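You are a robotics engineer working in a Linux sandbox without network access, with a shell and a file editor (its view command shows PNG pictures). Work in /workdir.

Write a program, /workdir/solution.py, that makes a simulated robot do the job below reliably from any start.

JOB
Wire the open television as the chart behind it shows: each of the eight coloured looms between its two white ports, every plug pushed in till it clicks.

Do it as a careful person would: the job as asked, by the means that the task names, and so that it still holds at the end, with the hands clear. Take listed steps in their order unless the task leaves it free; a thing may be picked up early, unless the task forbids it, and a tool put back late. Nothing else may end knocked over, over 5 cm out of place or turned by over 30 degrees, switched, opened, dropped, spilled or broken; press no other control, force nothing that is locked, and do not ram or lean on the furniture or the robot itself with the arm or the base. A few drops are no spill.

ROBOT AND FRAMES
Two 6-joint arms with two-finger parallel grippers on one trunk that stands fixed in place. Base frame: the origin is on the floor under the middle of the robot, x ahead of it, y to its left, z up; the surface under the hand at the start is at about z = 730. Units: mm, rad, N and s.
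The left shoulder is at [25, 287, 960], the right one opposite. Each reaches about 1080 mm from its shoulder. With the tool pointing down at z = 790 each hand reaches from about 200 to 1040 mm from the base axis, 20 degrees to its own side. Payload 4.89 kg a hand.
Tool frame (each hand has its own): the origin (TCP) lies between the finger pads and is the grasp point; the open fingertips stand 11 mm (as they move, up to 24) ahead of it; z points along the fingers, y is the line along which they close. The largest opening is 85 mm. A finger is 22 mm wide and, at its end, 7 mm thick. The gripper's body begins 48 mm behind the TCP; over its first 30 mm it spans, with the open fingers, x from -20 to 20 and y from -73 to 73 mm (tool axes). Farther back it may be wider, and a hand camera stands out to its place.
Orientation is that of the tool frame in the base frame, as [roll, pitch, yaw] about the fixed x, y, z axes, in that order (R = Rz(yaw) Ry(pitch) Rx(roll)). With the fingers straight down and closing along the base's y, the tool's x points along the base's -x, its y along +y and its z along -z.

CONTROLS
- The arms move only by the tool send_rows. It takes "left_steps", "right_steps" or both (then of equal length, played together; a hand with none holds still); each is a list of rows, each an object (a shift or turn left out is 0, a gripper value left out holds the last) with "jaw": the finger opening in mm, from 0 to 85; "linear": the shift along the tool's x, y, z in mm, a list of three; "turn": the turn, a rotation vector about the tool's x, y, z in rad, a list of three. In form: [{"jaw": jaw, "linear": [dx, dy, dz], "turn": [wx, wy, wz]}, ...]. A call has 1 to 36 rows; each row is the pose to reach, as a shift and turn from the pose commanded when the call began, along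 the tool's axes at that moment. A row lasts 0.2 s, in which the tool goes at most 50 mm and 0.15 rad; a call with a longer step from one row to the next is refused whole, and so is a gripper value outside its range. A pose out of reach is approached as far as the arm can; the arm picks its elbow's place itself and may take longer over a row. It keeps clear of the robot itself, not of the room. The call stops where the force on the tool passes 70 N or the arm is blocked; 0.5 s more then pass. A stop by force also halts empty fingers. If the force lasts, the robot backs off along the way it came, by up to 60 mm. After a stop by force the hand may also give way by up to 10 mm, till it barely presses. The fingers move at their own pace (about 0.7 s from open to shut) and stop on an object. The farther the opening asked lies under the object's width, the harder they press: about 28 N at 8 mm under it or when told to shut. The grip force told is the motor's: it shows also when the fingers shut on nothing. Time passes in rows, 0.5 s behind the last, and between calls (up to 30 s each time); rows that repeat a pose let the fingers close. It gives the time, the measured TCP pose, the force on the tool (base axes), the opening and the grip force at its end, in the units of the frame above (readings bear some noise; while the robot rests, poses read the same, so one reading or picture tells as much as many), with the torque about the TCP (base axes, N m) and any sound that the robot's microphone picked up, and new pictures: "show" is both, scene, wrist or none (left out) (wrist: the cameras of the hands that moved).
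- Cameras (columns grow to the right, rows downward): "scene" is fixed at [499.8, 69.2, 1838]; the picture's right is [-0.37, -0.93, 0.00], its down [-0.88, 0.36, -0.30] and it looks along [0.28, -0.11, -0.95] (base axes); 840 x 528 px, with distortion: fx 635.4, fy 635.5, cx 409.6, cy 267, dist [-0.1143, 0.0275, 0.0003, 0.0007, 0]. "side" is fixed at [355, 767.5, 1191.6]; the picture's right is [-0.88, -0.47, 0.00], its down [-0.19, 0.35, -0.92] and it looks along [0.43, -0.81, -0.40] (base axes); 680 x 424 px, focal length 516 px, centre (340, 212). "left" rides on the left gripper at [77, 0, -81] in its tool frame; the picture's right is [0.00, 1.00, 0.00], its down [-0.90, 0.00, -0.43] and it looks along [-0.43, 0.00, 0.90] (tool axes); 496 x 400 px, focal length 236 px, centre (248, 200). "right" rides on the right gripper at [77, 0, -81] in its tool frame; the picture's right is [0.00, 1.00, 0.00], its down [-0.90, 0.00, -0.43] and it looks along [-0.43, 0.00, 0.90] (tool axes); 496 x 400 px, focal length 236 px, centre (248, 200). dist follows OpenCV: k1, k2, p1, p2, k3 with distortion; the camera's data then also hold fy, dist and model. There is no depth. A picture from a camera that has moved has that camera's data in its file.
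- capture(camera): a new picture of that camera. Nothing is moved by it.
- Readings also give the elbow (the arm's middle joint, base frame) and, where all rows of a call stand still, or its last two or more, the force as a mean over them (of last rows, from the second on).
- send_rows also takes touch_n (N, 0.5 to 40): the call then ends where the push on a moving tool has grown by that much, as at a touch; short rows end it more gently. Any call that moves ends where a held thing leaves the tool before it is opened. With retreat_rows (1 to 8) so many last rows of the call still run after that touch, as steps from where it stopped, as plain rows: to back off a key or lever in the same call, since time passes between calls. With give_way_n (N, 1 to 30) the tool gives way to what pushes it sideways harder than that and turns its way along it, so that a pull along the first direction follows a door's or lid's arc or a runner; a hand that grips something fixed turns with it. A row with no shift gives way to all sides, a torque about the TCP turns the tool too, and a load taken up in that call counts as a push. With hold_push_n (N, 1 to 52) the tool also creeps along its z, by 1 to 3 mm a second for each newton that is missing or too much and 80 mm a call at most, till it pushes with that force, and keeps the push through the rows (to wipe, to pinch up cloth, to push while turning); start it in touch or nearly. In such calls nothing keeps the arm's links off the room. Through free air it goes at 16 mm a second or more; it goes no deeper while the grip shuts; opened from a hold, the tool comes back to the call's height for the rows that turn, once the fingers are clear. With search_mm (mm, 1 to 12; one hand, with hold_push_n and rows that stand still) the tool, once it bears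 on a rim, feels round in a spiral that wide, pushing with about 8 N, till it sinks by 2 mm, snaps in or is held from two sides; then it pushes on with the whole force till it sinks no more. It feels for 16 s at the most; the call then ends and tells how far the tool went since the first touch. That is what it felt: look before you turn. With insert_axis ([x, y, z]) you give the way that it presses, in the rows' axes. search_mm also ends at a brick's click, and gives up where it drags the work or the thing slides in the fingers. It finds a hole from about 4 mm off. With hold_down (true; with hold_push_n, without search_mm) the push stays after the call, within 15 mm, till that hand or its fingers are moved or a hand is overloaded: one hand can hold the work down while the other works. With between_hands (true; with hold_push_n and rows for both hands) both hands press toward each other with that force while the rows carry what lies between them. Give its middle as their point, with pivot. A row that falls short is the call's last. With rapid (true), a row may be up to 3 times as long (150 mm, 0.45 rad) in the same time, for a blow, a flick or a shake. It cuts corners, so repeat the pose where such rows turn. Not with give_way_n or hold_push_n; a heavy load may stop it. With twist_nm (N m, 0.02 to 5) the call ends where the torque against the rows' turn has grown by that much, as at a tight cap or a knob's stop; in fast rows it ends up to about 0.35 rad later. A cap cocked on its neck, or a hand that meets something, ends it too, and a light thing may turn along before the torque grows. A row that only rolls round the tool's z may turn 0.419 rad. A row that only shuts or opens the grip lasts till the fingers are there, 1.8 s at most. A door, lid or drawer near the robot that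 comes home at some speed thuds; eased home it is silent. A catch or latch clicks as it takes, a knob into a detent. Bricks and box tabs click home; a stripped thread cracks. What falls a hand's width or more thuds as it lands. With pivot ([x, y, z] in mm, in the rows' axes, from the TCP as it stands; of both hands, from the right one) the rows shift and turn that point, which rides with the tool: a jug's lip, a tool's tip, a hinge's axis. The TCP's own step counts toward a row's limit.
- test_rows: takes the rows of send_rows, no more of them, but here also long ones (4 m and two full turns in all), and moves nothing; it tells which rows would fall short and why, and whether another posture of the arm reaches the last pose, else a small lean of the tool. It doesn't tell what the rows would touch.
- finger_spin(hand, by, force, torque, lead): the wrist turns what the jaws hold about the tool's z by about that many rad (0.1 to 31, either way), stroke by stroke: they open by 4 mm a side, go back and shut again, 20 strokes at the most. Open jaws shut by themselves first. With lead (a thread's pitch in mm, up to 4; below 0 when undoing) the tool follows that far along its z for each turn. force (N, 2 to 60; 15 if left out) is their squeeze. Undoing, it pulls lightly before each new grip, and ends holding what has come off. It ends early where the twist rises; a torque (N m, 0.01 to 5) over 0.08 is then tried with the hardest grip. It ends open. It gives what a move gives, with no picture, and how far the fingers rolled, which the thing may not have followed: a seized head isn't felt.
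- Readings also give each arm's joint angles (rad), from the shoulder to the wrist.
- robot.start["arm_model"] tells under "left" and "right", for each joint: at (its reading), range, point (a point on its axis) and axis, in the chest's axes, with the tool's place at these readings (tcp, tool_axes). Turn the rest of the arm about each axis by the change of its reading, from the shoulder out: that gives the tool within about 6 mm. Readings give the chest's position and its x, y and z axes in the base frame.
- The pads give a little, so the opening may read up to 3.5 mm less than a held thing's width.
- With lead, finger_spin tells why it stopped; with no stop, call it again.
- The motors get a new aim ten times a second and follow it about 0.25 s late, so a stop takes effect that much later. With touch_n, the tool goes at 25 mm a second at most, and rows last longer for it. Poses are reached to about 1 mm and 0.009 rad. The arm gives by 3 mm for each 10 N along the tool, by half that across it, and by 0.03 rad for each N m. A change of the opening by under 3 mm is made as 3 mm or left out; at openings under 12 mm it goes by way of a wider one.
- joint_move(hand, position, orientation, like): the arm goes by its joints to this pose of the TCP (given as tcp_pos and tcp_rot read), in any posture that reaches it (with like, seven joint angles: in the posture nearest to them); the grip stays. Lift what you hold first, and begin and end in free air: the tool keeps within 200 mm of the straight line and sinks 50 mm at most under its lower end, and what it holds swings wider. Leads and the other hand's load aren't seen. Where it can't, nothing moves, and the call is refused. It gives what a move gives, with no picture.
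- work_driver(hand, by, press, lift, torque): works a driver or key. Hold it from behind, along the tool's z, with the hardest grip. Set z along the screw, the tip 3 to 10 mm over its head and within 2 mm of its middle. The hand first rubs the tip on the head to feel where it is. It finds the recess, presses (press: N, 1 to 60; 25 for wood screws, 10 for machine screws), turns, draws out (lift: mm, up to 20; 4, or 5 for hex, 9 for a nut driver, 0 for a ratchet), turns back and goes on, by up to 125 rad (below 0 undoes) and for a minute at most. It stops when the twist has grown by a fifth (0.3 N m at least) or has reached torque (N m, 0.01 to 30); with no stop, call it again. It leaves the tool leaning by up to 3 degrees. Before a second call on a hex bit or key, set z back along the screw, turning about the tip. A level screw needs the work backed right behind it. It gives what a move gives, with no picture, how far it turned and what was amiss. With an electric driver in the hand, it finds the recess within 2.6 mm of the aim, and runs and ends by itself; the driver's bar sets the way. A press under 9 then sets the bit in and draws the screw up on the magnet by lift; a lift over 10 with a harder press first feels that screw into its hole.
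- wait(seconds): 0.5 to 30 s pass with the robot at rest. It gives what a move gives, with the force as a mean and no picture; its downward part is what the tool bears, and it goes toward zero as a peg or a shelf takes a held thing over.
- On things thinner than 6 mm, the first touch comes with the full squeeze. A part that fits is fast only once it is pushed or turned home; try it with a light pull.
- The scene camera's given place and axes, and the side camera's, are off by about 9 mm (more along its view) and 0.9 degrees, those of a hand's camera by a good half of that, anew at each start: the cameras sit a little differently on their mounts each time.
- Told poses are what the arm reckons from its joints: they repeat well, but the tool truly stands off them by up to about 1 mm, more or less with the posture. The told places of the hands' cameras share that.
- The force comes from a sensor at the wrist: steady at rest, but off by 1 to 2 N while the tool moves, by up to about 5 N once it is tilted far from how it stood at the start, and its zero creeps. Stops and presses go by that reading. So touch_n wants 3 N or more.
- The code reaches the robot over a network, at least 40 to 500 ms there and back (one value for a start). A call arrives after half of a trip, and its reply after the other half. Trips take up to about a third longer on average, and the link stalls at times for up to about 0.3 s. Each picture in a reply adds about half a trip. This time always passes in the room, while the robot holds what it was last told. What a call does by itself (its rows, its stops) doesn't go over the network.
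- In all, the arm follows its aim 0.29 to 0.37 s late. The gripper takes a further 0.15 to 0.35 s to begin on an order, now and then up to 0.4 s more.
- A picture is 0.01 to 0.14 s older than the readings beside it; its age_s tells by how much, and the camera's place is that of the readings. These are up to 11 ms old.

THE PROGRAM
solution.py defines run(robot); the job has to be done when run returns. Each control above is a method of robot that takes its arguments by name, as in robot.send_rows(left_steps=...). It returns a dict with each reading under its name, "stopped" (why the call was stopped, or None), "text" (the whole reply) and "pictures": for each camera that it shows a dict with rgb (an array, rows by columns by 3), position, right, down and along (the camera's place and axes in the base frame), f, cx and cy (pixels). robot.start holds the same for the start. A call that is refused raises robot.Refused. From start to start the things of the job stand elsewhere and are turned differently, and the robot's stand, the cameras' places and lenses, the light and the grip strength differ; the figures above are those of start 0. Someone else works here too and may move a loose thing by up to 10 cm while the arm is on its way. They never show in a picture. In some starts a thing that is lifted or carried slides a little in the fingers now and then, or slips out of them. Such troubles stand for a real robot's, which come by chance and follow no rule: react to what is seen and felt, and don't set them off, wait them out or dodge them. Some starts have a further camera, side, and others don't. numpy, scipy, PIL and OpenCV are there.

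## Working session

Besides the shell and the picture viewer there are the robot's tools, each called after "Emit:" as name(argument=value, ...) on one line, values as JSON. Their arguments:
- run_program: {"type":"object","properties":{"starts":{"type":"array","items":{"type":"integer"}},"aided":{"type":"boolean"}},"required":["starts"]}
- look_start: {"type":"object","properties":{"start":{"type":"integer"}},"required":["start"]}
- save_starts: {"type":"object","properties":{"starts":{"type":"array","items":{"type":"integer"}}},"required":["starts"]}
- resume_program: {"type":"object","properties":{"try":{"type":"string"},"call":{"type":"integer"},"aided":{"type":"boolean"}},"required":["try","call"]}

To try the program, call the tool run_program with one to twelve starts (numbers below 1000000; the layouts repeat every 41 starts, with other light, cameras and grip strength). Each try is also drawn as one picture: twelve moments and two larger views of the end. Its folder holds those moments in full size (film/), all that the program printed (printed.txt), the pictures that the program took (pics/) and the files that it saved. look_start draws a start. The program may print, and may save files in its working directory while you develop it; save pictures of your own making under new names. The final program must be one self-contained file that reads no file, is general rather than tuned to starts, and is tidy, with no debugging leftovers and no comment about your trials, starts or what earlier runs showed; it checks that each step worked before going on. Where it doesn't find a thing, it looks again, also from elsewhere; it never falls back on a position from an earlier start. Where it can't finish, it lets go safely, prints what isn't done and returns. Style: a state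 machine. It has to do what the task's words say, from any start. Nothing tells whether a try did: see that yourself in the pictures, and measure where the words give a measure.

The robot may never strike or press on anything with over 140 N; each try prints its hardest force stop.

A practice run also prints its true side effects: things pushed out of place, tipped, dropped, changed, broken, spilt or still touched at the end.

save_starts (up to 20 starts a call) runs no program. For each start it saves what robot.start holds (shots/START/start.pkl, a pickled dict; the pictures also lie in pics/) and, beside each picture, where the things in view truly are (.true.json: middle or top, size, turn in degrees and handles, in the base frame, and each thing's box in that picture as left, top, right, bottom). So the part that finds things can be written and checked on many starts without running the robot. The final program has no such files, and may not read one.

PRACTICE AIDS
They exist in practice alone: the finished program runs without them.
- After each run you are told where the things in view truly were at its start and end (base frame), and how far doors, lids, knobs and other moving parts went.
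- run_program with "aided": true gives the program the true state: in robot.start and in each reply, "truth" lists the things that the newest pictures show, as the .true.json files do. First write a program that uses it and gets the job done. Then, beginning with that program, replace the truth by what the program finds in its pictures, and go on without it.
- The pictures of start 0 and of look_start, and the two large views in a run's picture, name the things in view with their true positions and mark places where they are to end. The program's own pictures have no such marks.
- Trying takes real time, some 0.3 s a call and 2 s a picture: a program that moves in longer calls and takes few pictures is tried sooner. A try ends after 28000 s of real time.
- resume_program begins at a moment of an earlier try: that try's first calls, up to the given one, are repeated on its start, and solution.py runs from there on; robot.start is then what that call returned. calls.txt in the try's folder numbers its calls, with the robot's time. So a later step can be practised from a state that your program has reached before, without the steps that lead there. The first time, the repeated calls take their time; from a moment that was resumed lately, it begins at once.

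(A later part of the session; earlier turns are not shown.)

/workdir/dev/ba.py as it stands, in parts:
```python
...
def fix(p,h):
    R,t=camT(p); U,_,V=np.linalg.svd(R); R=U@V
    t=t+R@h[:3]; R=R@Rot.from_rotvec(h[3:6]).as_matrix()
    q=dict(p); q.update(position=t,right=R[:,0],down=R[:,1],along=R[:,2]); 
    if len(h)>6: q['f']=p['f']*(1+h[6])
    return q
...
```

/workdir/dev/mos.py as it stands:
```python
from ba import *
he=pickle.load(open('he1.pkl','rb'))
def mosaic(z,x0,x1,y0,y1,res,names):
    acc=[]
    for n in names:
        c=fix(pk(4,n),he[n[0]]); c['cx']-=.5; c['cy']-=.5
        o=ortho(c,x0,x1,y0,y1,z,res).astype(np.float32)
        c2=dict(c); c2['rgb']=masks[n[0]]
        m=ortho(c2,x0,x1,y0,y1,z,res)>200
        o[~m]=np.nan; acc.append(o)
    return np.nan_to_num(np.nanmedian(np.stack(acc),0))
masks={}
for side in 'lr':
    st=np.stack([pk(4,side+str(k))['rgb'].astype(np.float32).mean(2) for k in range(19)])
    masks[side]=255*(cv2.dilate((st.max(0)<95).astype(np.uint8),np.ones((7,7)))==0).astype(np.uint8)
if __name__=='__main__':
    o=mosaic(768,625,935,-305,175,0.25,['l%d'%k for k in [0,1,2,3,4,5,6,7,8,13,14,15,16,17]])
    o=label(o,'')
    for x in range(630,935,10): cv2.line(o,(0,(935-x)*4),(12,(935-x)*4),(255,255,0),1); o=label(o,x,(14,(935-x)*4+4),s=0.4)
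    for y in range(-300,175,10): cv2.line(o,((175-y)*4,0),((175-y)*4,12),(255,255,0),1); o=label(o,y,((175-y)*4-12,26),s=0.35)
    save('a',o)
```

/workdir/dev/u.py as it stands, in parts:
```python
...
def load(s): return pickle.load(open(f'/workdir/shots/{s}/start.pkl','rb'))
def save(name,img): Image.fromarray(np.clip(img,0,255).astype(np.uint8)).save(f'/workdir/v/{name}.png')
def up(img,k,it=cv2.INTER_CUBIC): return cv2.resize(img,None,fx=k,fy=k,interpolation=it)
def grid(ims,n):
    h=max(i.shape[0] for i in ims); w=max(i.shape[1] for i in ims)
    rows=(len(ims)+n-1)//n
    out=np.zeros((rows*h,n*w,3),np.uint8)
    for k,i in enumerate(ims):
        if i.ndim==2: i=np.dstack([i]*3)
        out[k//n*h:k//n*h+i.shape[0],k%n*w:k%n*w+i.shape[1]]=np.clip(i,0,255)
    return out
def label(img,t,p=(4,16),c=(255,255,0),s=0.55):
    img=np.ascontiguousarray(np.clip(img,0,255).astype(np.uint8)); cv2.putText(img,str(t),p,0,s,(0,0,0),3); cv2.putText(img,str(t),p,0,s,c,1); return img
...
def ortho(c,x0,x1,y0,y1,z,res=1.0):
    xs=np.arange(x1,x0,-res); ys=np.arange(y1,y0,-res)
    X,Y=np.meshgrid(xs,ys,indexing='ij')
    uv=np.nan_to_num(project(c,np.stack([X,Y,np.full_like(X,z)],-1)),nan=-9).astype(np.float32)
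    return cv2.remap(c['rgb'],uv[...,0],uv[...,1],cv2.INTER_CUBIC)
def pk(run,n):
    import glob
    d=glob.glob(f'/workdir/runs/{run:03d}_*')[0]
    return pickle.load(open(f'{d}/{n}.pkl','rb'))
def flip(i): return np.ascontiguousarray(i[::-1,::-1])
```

View /workdir/v/t.png

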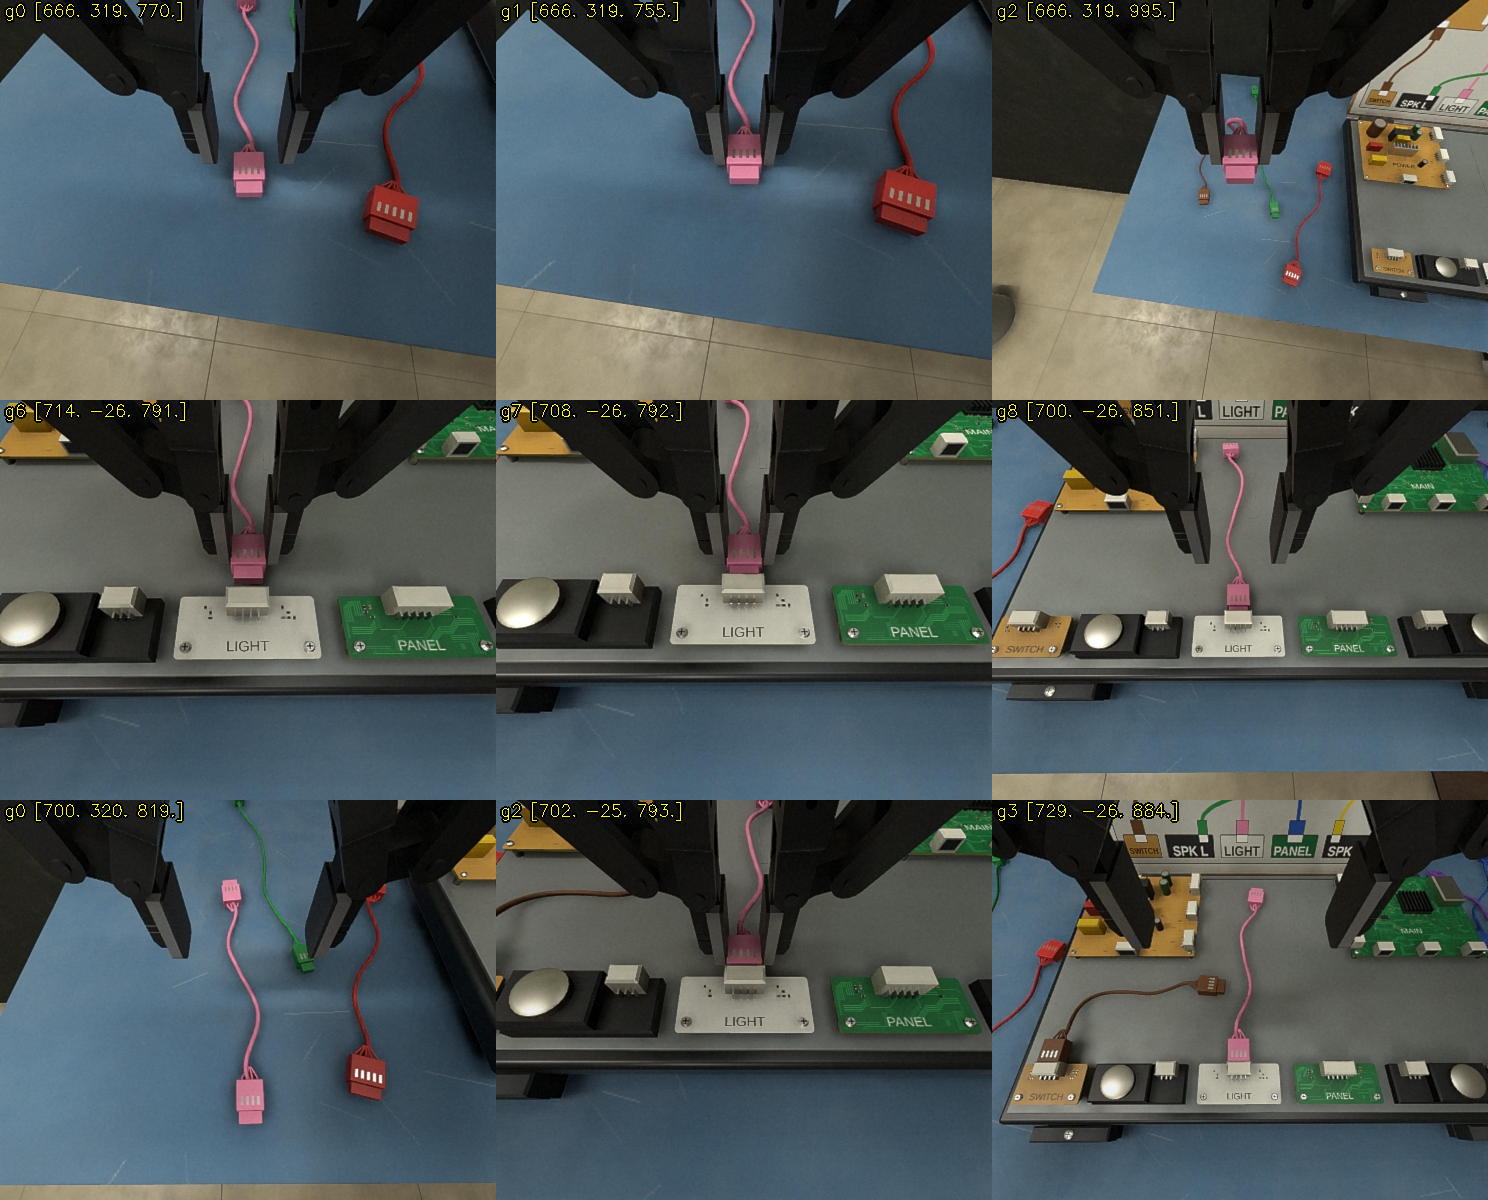

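View /workdir/v/t2.png

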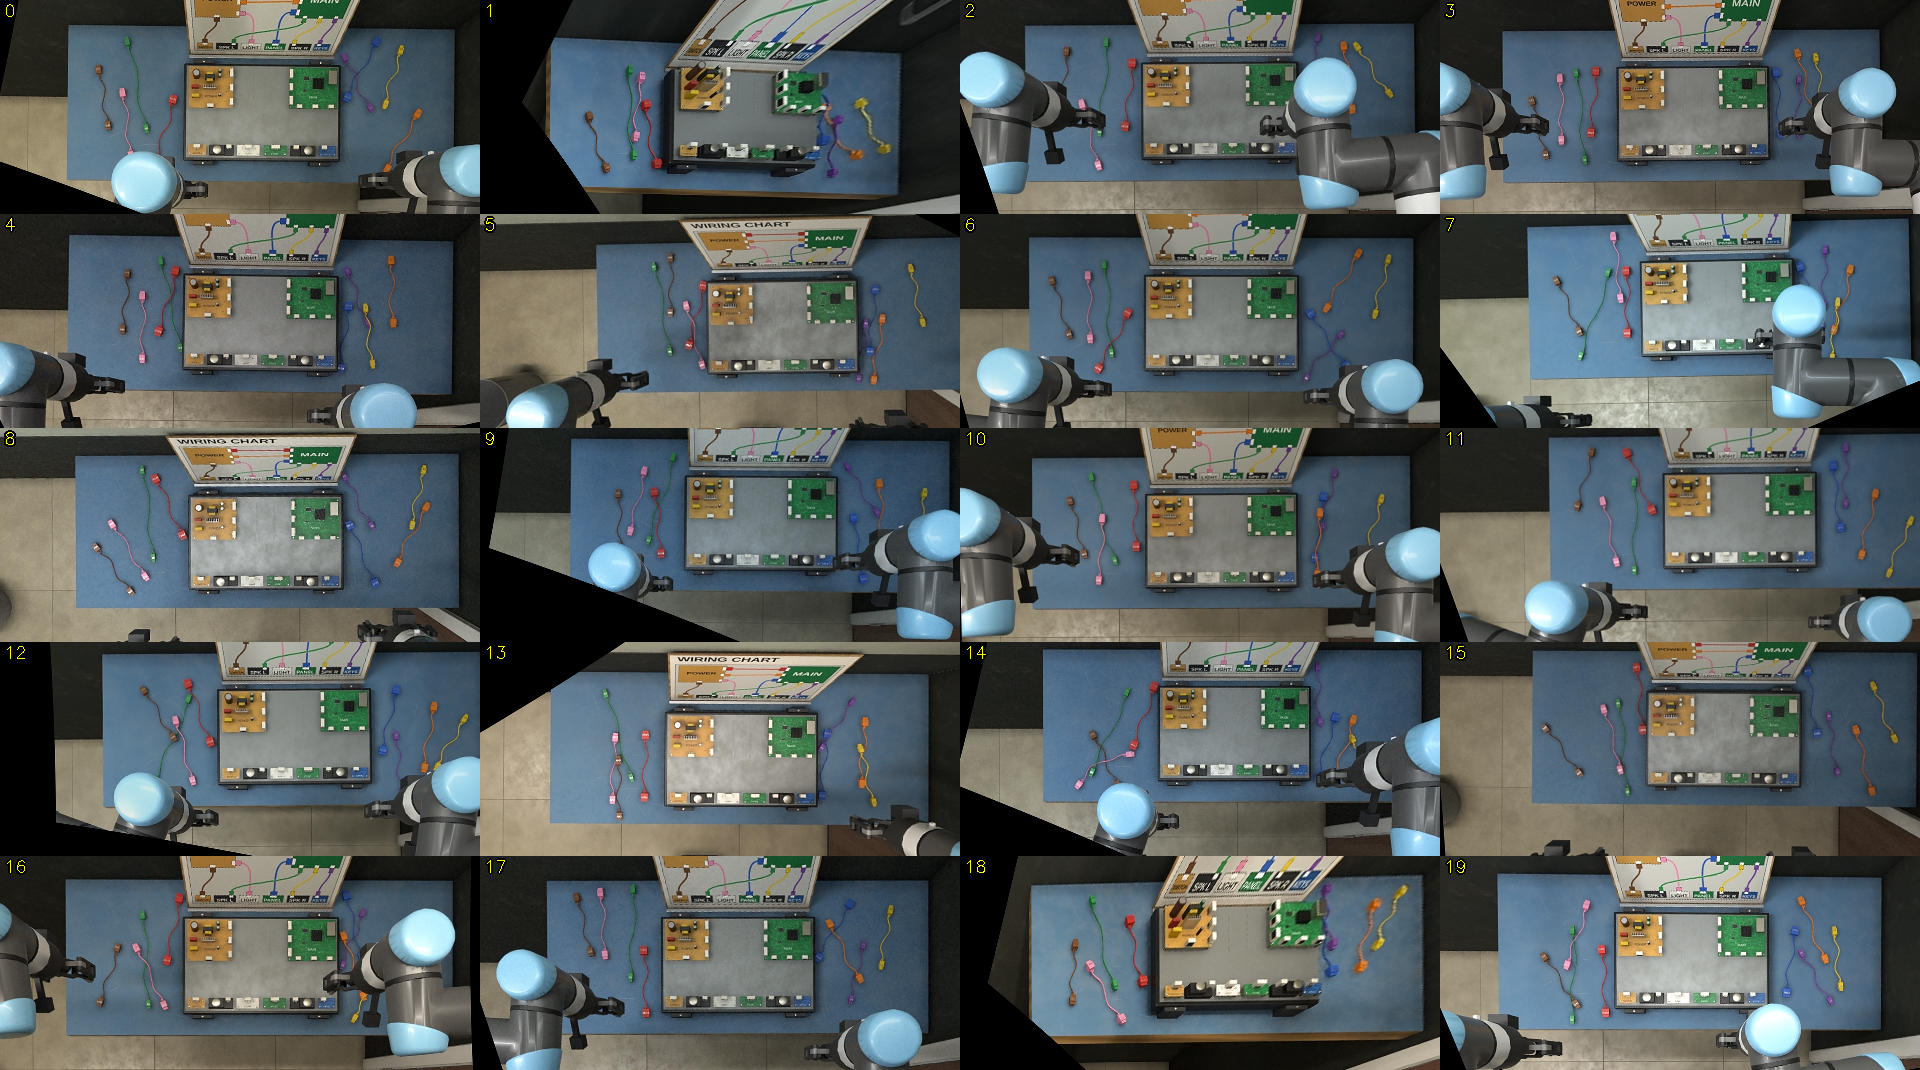

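```bash
cd /workdir/dev; python3 -c "
from u import *
ims=[]
for s,k in [(0,'side'),(5,'scene'),(1,'scene'),(18,'scene'),(8,'scene'),(13,'scene')]:
    st=load(s); ims.append(label((st['pictures'][k]['rgb']/255.)**0.7*255,s))
save('t',grid(ims,2))
"
```

```text
(no output)
```

View /workdir/v/t.png

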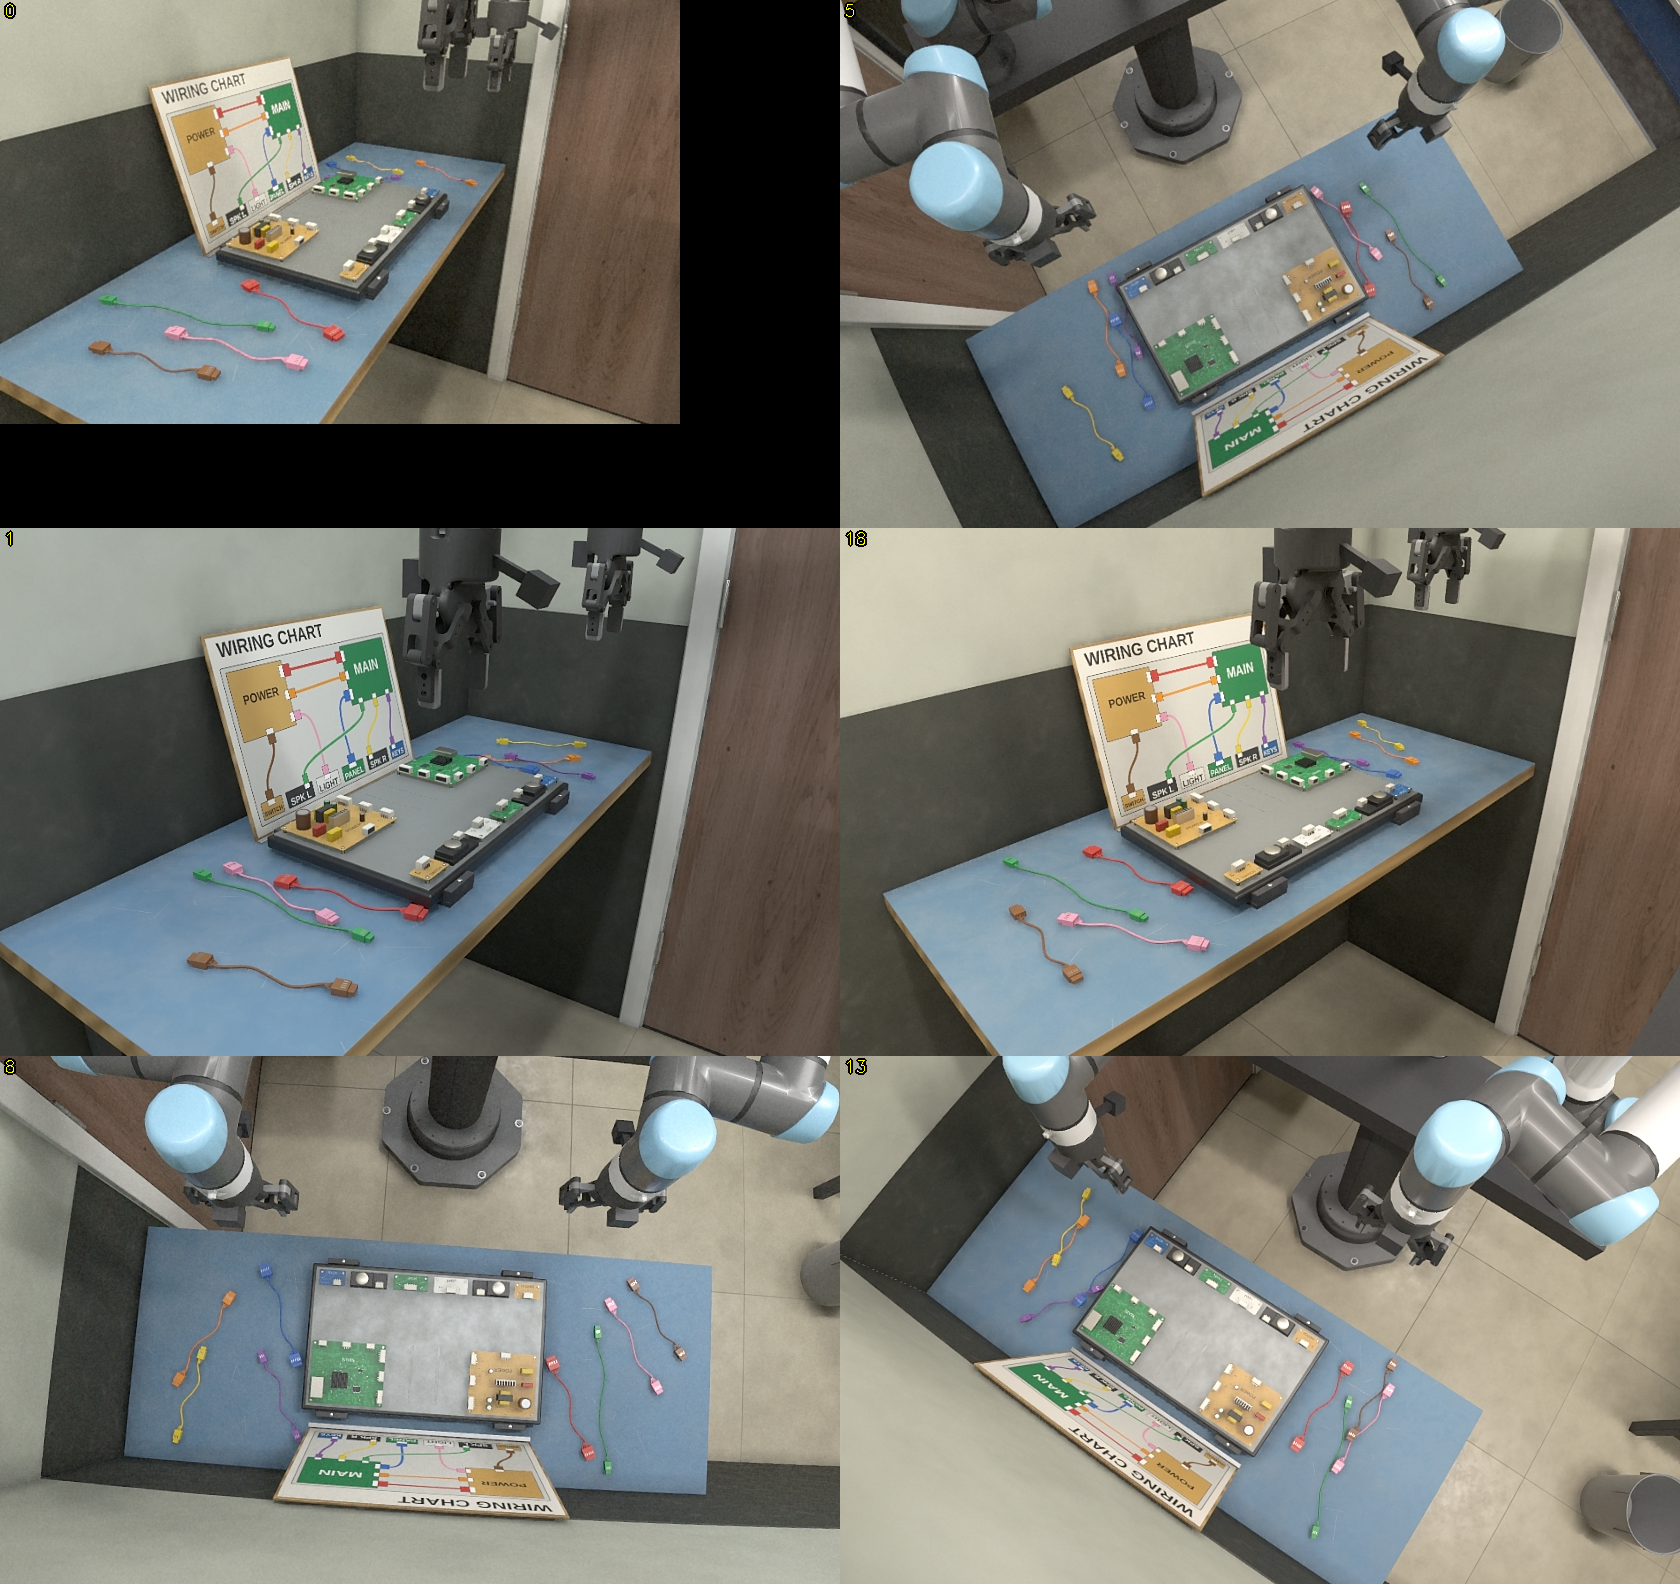

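```bash
cd /workdir/dev; cat > t1.py <<'E'
from u import *
def ray(c,uv):
    K=np.array([[c['f'],0,c['cx']],[0,c.get('fy',c['f']),c['cy']],[0,0,1]])
    x,y=cv2.undistortPoints(np.array([[uv]],float),K,np.array(c.get('dist',[0]*5),float))[0,0]
    return x*np.array(c['right'])+y*np.array(c['down'])+c['along']
def hit(c,uv,z):
    d=ray(c,uv); return np.round(c['position']+d*(z-c['position'][2])/d[2])
def hitx(c,uv,ax,v):
    d=ray(c,uv); return np.round(c['position']+d*(v-c['position'][ax])/d[ax])
c=load(18)['pictures']['scene']
for uv,z in [((1346-840,941-528),0),((1490-840,1033-528),0),((1203-840,1045-528),0),((1535-840,764-528),730),((1362-840,713-528),730),((884-840,893-528),730),((1117-840,845-528),730)]: print(18,uv,hit(c,uv,z))
c=load(1)['pictures']['scene']
for uv,z in [((619,1021-528),0),((652,751-528),730),((468,716-528),730),((260,843-528),730)]: print(1,uv,hit(c,uv,z))
p=hit(c,(260,843-528),730); print(hitx(c,(201,636-528),1,p[1]))
c=load(0)['pictures']['side']
for uv,z in [((487,376),0),((505,163),730),((355,142),730),((209,255),730)]: print(0,uv,hit(c,uv,z))
p=hit(c,(209,255),730); print(hitx(c,(149,86),1,p[1]))
E
python3 t1.py
```

```text
18 (506, 413) [1058. -672.    0.]
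18 (650, 505) [ 552. -640.    0.]
18 (363, 517) [1042.  -84.    0.]
18 (695, 236) [ 599. -674.  730.]
18 (522, 185) [1068. -674.  730.]
18 (44, 365) [1041.  504.  730.]
18 (277, 317) [923. 167. 730.]
1 (619, 493) [ 517. -589.    0.]
1 (652, 223) [ 540. -547.  730.]
1 (468, 188) [ 960. -547.  730.]
1 (260, 315) [915. 161. 730.]
[ 990.  161. 1020.]
0 (487, 376) [ 558. -674.    0.]
0 (505, 163) [ 598. -715.  730.]
0 (355, 142) [1081. -712.  730.]
0 (209, 255) [977. 120. 730.]
[1071.  120. 1037.]
```

```bash
cd /workdir/dev; python3 -c "
from u import *
ims=[]
for r,n,u,v in [(5,'g1',248,160),(5,'g1',410,203),(5,'g2',248,160),(5,'g6',248,170),(3,'a15',300,192),(3,'a15',150,240),(3,'a12',180,310),(3,'a12',372,325)]:
    c=pk(r,n); im=flip(c['rgb'])[v-45:v+45,u-45:u+45]; ims.append(label(up(im,5),n))
save('t',grid(ims,4))
"
```

```text
(no output)
```

View /workdir/v/t.png

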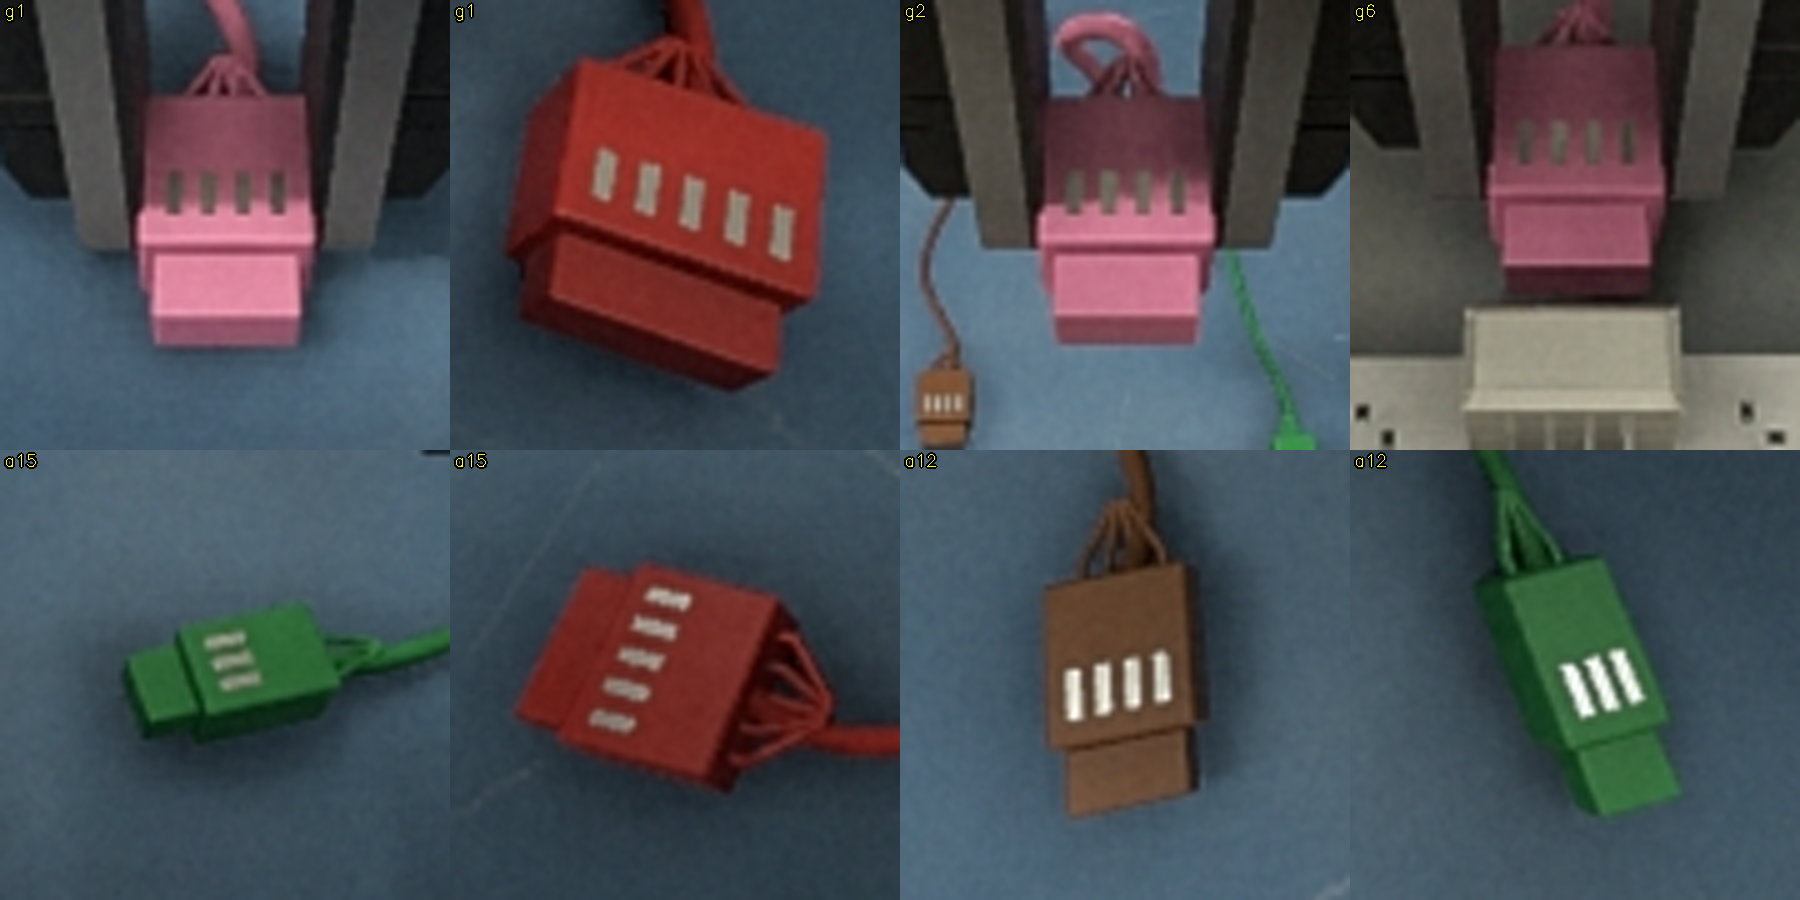

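```bash
cd /workdir/dev; cat > t2.py <<'E'
from u import *
BO={'power':(9,127,85,212,0),'main':(9,127,-212,-75,1),'switch':(-127,-97,162,212,0),'panel':(-127,-97,-70,-4,1)}
def find(c):
    res=3.0; x1,y1=1150,520
    o=ortho(c,400,x1,-620,y1,768,res).astype(np.float32)+4
    L=np.log(o); a=L[...,0]-L[...,1]; b=L[...,1]-L[...,2]
    f=[((a>0.15)&(b>0.35)).astype(np.float32),((a<-0.3)&(b>0.15)).astype(np.float32)]
    best=(-1,)
    X,Y=np.meshgrid(np.arange(60,-61,-1)*res,np.arange(85,-86,-1)*res,indexing='ij')
    for yaw in np.radians(np.arange(-14,14.1,1)):
        x=X*np.cos(yaw)+Y*np.sin(yaw); y=-X*np.sin(yaw)+Y*np.cos(yaw)
        T=[np.where((abs(x)<150)&(abs(y)<225),-0.5,0).astype(np.float32) for _ in range(2)]
        for x0,x1_,y0,y1_,k in BO.values(): T[k][(x>x0)&(x<x1_)&(y>y0)&(y<y1_)]=1
        S=sum(cv2.matchTemplate(f[k],T[k],cv2.TM_CCORR) for k in range(2))/sum((t>0).sum() for t in T)
        i,j=np.unravel_index(S.argmax(),S.shape)
        if S[i,j]>best[0]: best=(S[i,j],x1-(i+60)*res,y1-(j+85)*res,np.degrees(yaw))
    return np.round(best,2)
A=[]
for s in range(40):
    st=load(s); r={k:find(c) for k,c in st['pictures'].items()}
    k=max(r,key=lambda k:r[k][0]); A.append(r[k]); print(s,k,r[k],[float(r[k][0]) for k in r])
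A=np.array(A); print(A.min(0),A.max(0),A.mean(0),A.std(0)); np.save('tvs.npy',A)
E
python3 t2.py
```

```text
0 scene [  0.78 778.   -62.     0.  ] [0.78, 0.63, 0.73, 0.62]
1 side [ 7.20e-01  7.78e+02 -7.10e+01  0.00e+00] [0.57, 0.61, 0.71, 0.72]
2 scene [ 7.50e-01  7.84e+02 -5.60e+01  0.00e+00] [0.75, 0.73, 0.57, 0.72]
3 scene [ 7.60e-01  7.75e+02 -3.80e+01  0.00e+00] [0.76, 0.6, 0.33, 0.75]
4 scene [ 7.6e-01  7.9e+02 -6.2e+01 -1.0e+00] [0.76, 0.58, 0.37, 0.58]
5 right [ 7.40e-01  7.84e+02 -1.58e+02  0.00e+00] [0.7, 0.74, 0.32, 0.5]
6 scene [ 7.7e-01  7.9e+02 -6.2e+01  0.0e+00] [0.77, 0.71, 0.74, 0.68]
7 scene [ 7.00e-01  8.38e+02 -1.16e+02  1.00e+00] [0.7, 0.69, 0.55, 0.67]
8 left [ 7.40e-01  7.84e+02 -7.10e+01  0.00e+00] [0.71, 0.67, 0.74, 0.69]
9 scene [ 7.30e-01  8.29e+02 -1.19e+02  0.00e+00] [0.73, 0.66, 0.35, 0.7]
10 scene [ 7.60e-01  7.78e+02 -6.20e+01  0.00e+00] [0.76, 0.7, 0.47, 0.74]
11 scene [ 7.60e-01  8.38e+02 -1.79e+02  0.00e+00] [0.76, 0.47, 0.71, 0.7]
12 scene [ 7.70e-01  8.32e+02 -1.61e+02  0.00e+00] [0.77, 0.44, 0.48, 0.69]
13 scene [ 7.40e-01  7.72e+02 -5.90e+01  0.00e+00] [0.74, 0.58, 0.74, 0.73]
14 scene [ 7.60e-01  8.41e+02 -1.01e+02  0.00e+00] [0.76, 0.71, 0.6, 0.72]
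15 scene [ 7.40e-01  8.32e+02 -1.28e+02  0.00e+00] [0.74, 0.46, 0.7, 0.51]
16 scene [ 7.70e-01  7.87e+02 -5.90e+01  0.00e+00] [0.77, 0.73, 0.39, 0.76]
17 scene [ 7.70e-01  7.87e+02 -5.30e+01  0.00e+00] [0.77, 0.47, 0.32, 0.75]
18 side [ 7.80e-01  7.87e+02 -5.60e+01  0.00e+00] [0.7, 0.74, 0.72, 0.78]
19 scene [ 7.70e-01  8.02e+02 -3.50e+01  0.00e+00] [0.77, 0.46, 0.72, 0.72]
20 scene [ 7.5e-01  7.6e+02 -5.0e+01  0.0e+00] [0.75, 0.74, 0.72, 0.61]
21 side [ 7.50e-01  7.87e+02 -6.20e+01  0.00e+00] [0.6, 0.62, 0.18, 0.75]
22 left [ 7.40e-01  7.78e+02 -5.90e+01  0.00e+00] [0.73, 0.08, 0.74, 0.74]
23 scene [ 7.60e-01  8.44e+02 -1.64e+02  0.00e+00] [0.76, 0.69, 0.71, 0.72]
24 side [ 7.80e-01  8.05e+02 -5.90e+01  0.00e+00] [0.74, 0.68, 0.32, 0.78]
25 scene [ 7.0e-01  7.9e+02 -5.9e+01  0.0e+00] [0.7, 0.44, 0.7, 0.66]
26 scene [ 7.70e-01  8.47e+02 -6.20e+01  1.00e+00] [0.77, 0.57, 0.07, 0.75]
27 scene [ 7.50e-01  7.99e+02 -8.90e+01  0.00e+00] [0.75, 0.73, 0.66, 0.61]
28 right [ 7.00e-01  7.78e+02 -1.70e+02  0.00e+00] [0.61, 0.7, 0.3, 0.39]
29 scene [ 7.60e-01  7.66e+02 -2.87e+02  0.00e+00] [0.76, 0.65, 0.59, 0.68]
30 scene [ 7.80e-01  8.47e+02 -1.10e+02  0.00e+00] [0.78, 0.75, 0.47, 0.72]
31 scene [ 7.60e-01  8.56e+02 -4.70e+01  0.00e+00] [0.76, 0.72, 0.58, 0.62]
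32 scene [ 7.20e-01  8.14e+02 -7.10e+01  0.00e+00] [0.72, 0.69, 0.31, 0.54]
33 scene [ 7.60e-01  7.72e+02 -7.70e+01  0.00e+00] [0.76, 0.62, 0.74, 0.66]
34 scene [ 7.30e-01  8.05e+02 -7.40e+01  0.00e+00] [0.73, 0.7, 0.45, 0.61]
35 scene [ 7.50e-01  7.96e+02 -6.80e+01  0.00e+00] [0.75, 0.46, 0.66, 0.75]
36 scene [ 7.6e-01  7.9e+02 -6.2e+01  1.0e+00] [0.76, 0.47, 0.5, 0.7]
37 scene [ 7.70e-01  7.99e+02 -7.70e+01  0.00e+00] [0.77, 0.29, 0.66, 0.55]
38 scene [ 7.40e-01  8.29e+02 -6.20e+01  0.00e+00] [0.74, 0.46, 0.52, 0.61]
39 scene [ 7.8e-01  7.9e+02 -7.4e+01  0.0e+00] [0.78, 0.55, 0.26, 0.67]
[ 7.00e-01  7.60e+02 -2.87e+02 -1.00e+00] [ 7.80e-01  8.56e+02 -3.50e+01  1.00e+00] [ 7.5200e-01  8.0095e+02 -8.7275e+01  5.0000e-02] [2.17025344e-02 2.61409162e+01 4.94494628e+01 3.12249900e-01]
```

```bash
cd /workdir/dev; cat > t3.py <<'E'
from mos import *
O=np.array([784.2,-65.75])
N=['l%d'%k for k in range(19)]+['r%d'%k for k in range(19)]
C=[]
for n in N:
    c=fix(pk(4,n),he[n[0]]); c['cx']-=.5; c['cy']-=.5; C.append(c)
zs=np.arange(728,812,2.); cost=[]; cols=[]
box=(O[0]-175,O[0]+175,O[1]-245,O[1]+245)
for z in zs:
    acc=[]
    for c,n in zip(C,N):
        o=np.log(ortho(c,*box,z,1.0).astype(np.float32)+10); c2=dict(c); c2['rgb']=masks[n[0]]
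        m=ortho(c2,*box,z,1.0)>200; o[~m]=np.nan; acc.append(o)
    A=np.stack(acc); med=np.nanmedian(A,0); d=np.nanmean(np.minimum(abs(A-med).sum(-1),1.0),0)
    cost.append(cv2.blur(np.nan_to_num(d,nan=1),(5,5))); cols.append(np.exp(med)-10)
k=np.argmin(cost,0); H=zs[k]; col=np.nan_to_num(np.take_along_axis(np.stack(cols),k[None,...,None],0)[0])
h=cv2.applyColorMap(((H-728)*3).astype(np.uint8),cv2.COLORMAP_TURBO)[...,::-1]
out=[]
for im in (col,h):
    im=label(up(np.ascontiguousarray(im),3,cv2.INTER_NEAREST),'')
    for x in range(-160,175,20): im=label(im,x,(2,(175-x)*3+4),s=0.4)
    for y in range(-240,245,20): im=label(im,y,((245-y)*3-12,12),s=0.4)
    out.append(im)
save('t',grid(out,1)); np.save('H.npy',H)
for n,(x,y) in dict(bigcap=(110,192),trafo=(100,150),sink=(72,150),gcap=(105,122),red=(70,192),yel=(45,192),cap=(50,118),msink=(83,-160),can=(100,-200),dome=(-112,130),box=(-100,150),rim=(-134,0),rim2=(0,222),br=(-148,170)).items(): print(n,np.percentile(H[175-x-3:175-x+4,245-y-3:245-y+4],[20,50,80]))
E
python3 t3.py 2>/dev/null
```

```text
bigcap [802. 804. 808.]
trafo [780. 782. 784.]
sink [762. 764. 766.]
gcap [754. 756. 758.]
red [802. 804. 806.]
yel [752. 810. 810.]
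cap [770. 780. 782.]
msink [746. 806. 808.]
can [802. 804. 806.]
dome [774. 776. 776.]
box [802. 804. 808.]
rim [774.  776.  776.8]
rim2 [806. 810. 810.]
br [754. 762. 766.]
```

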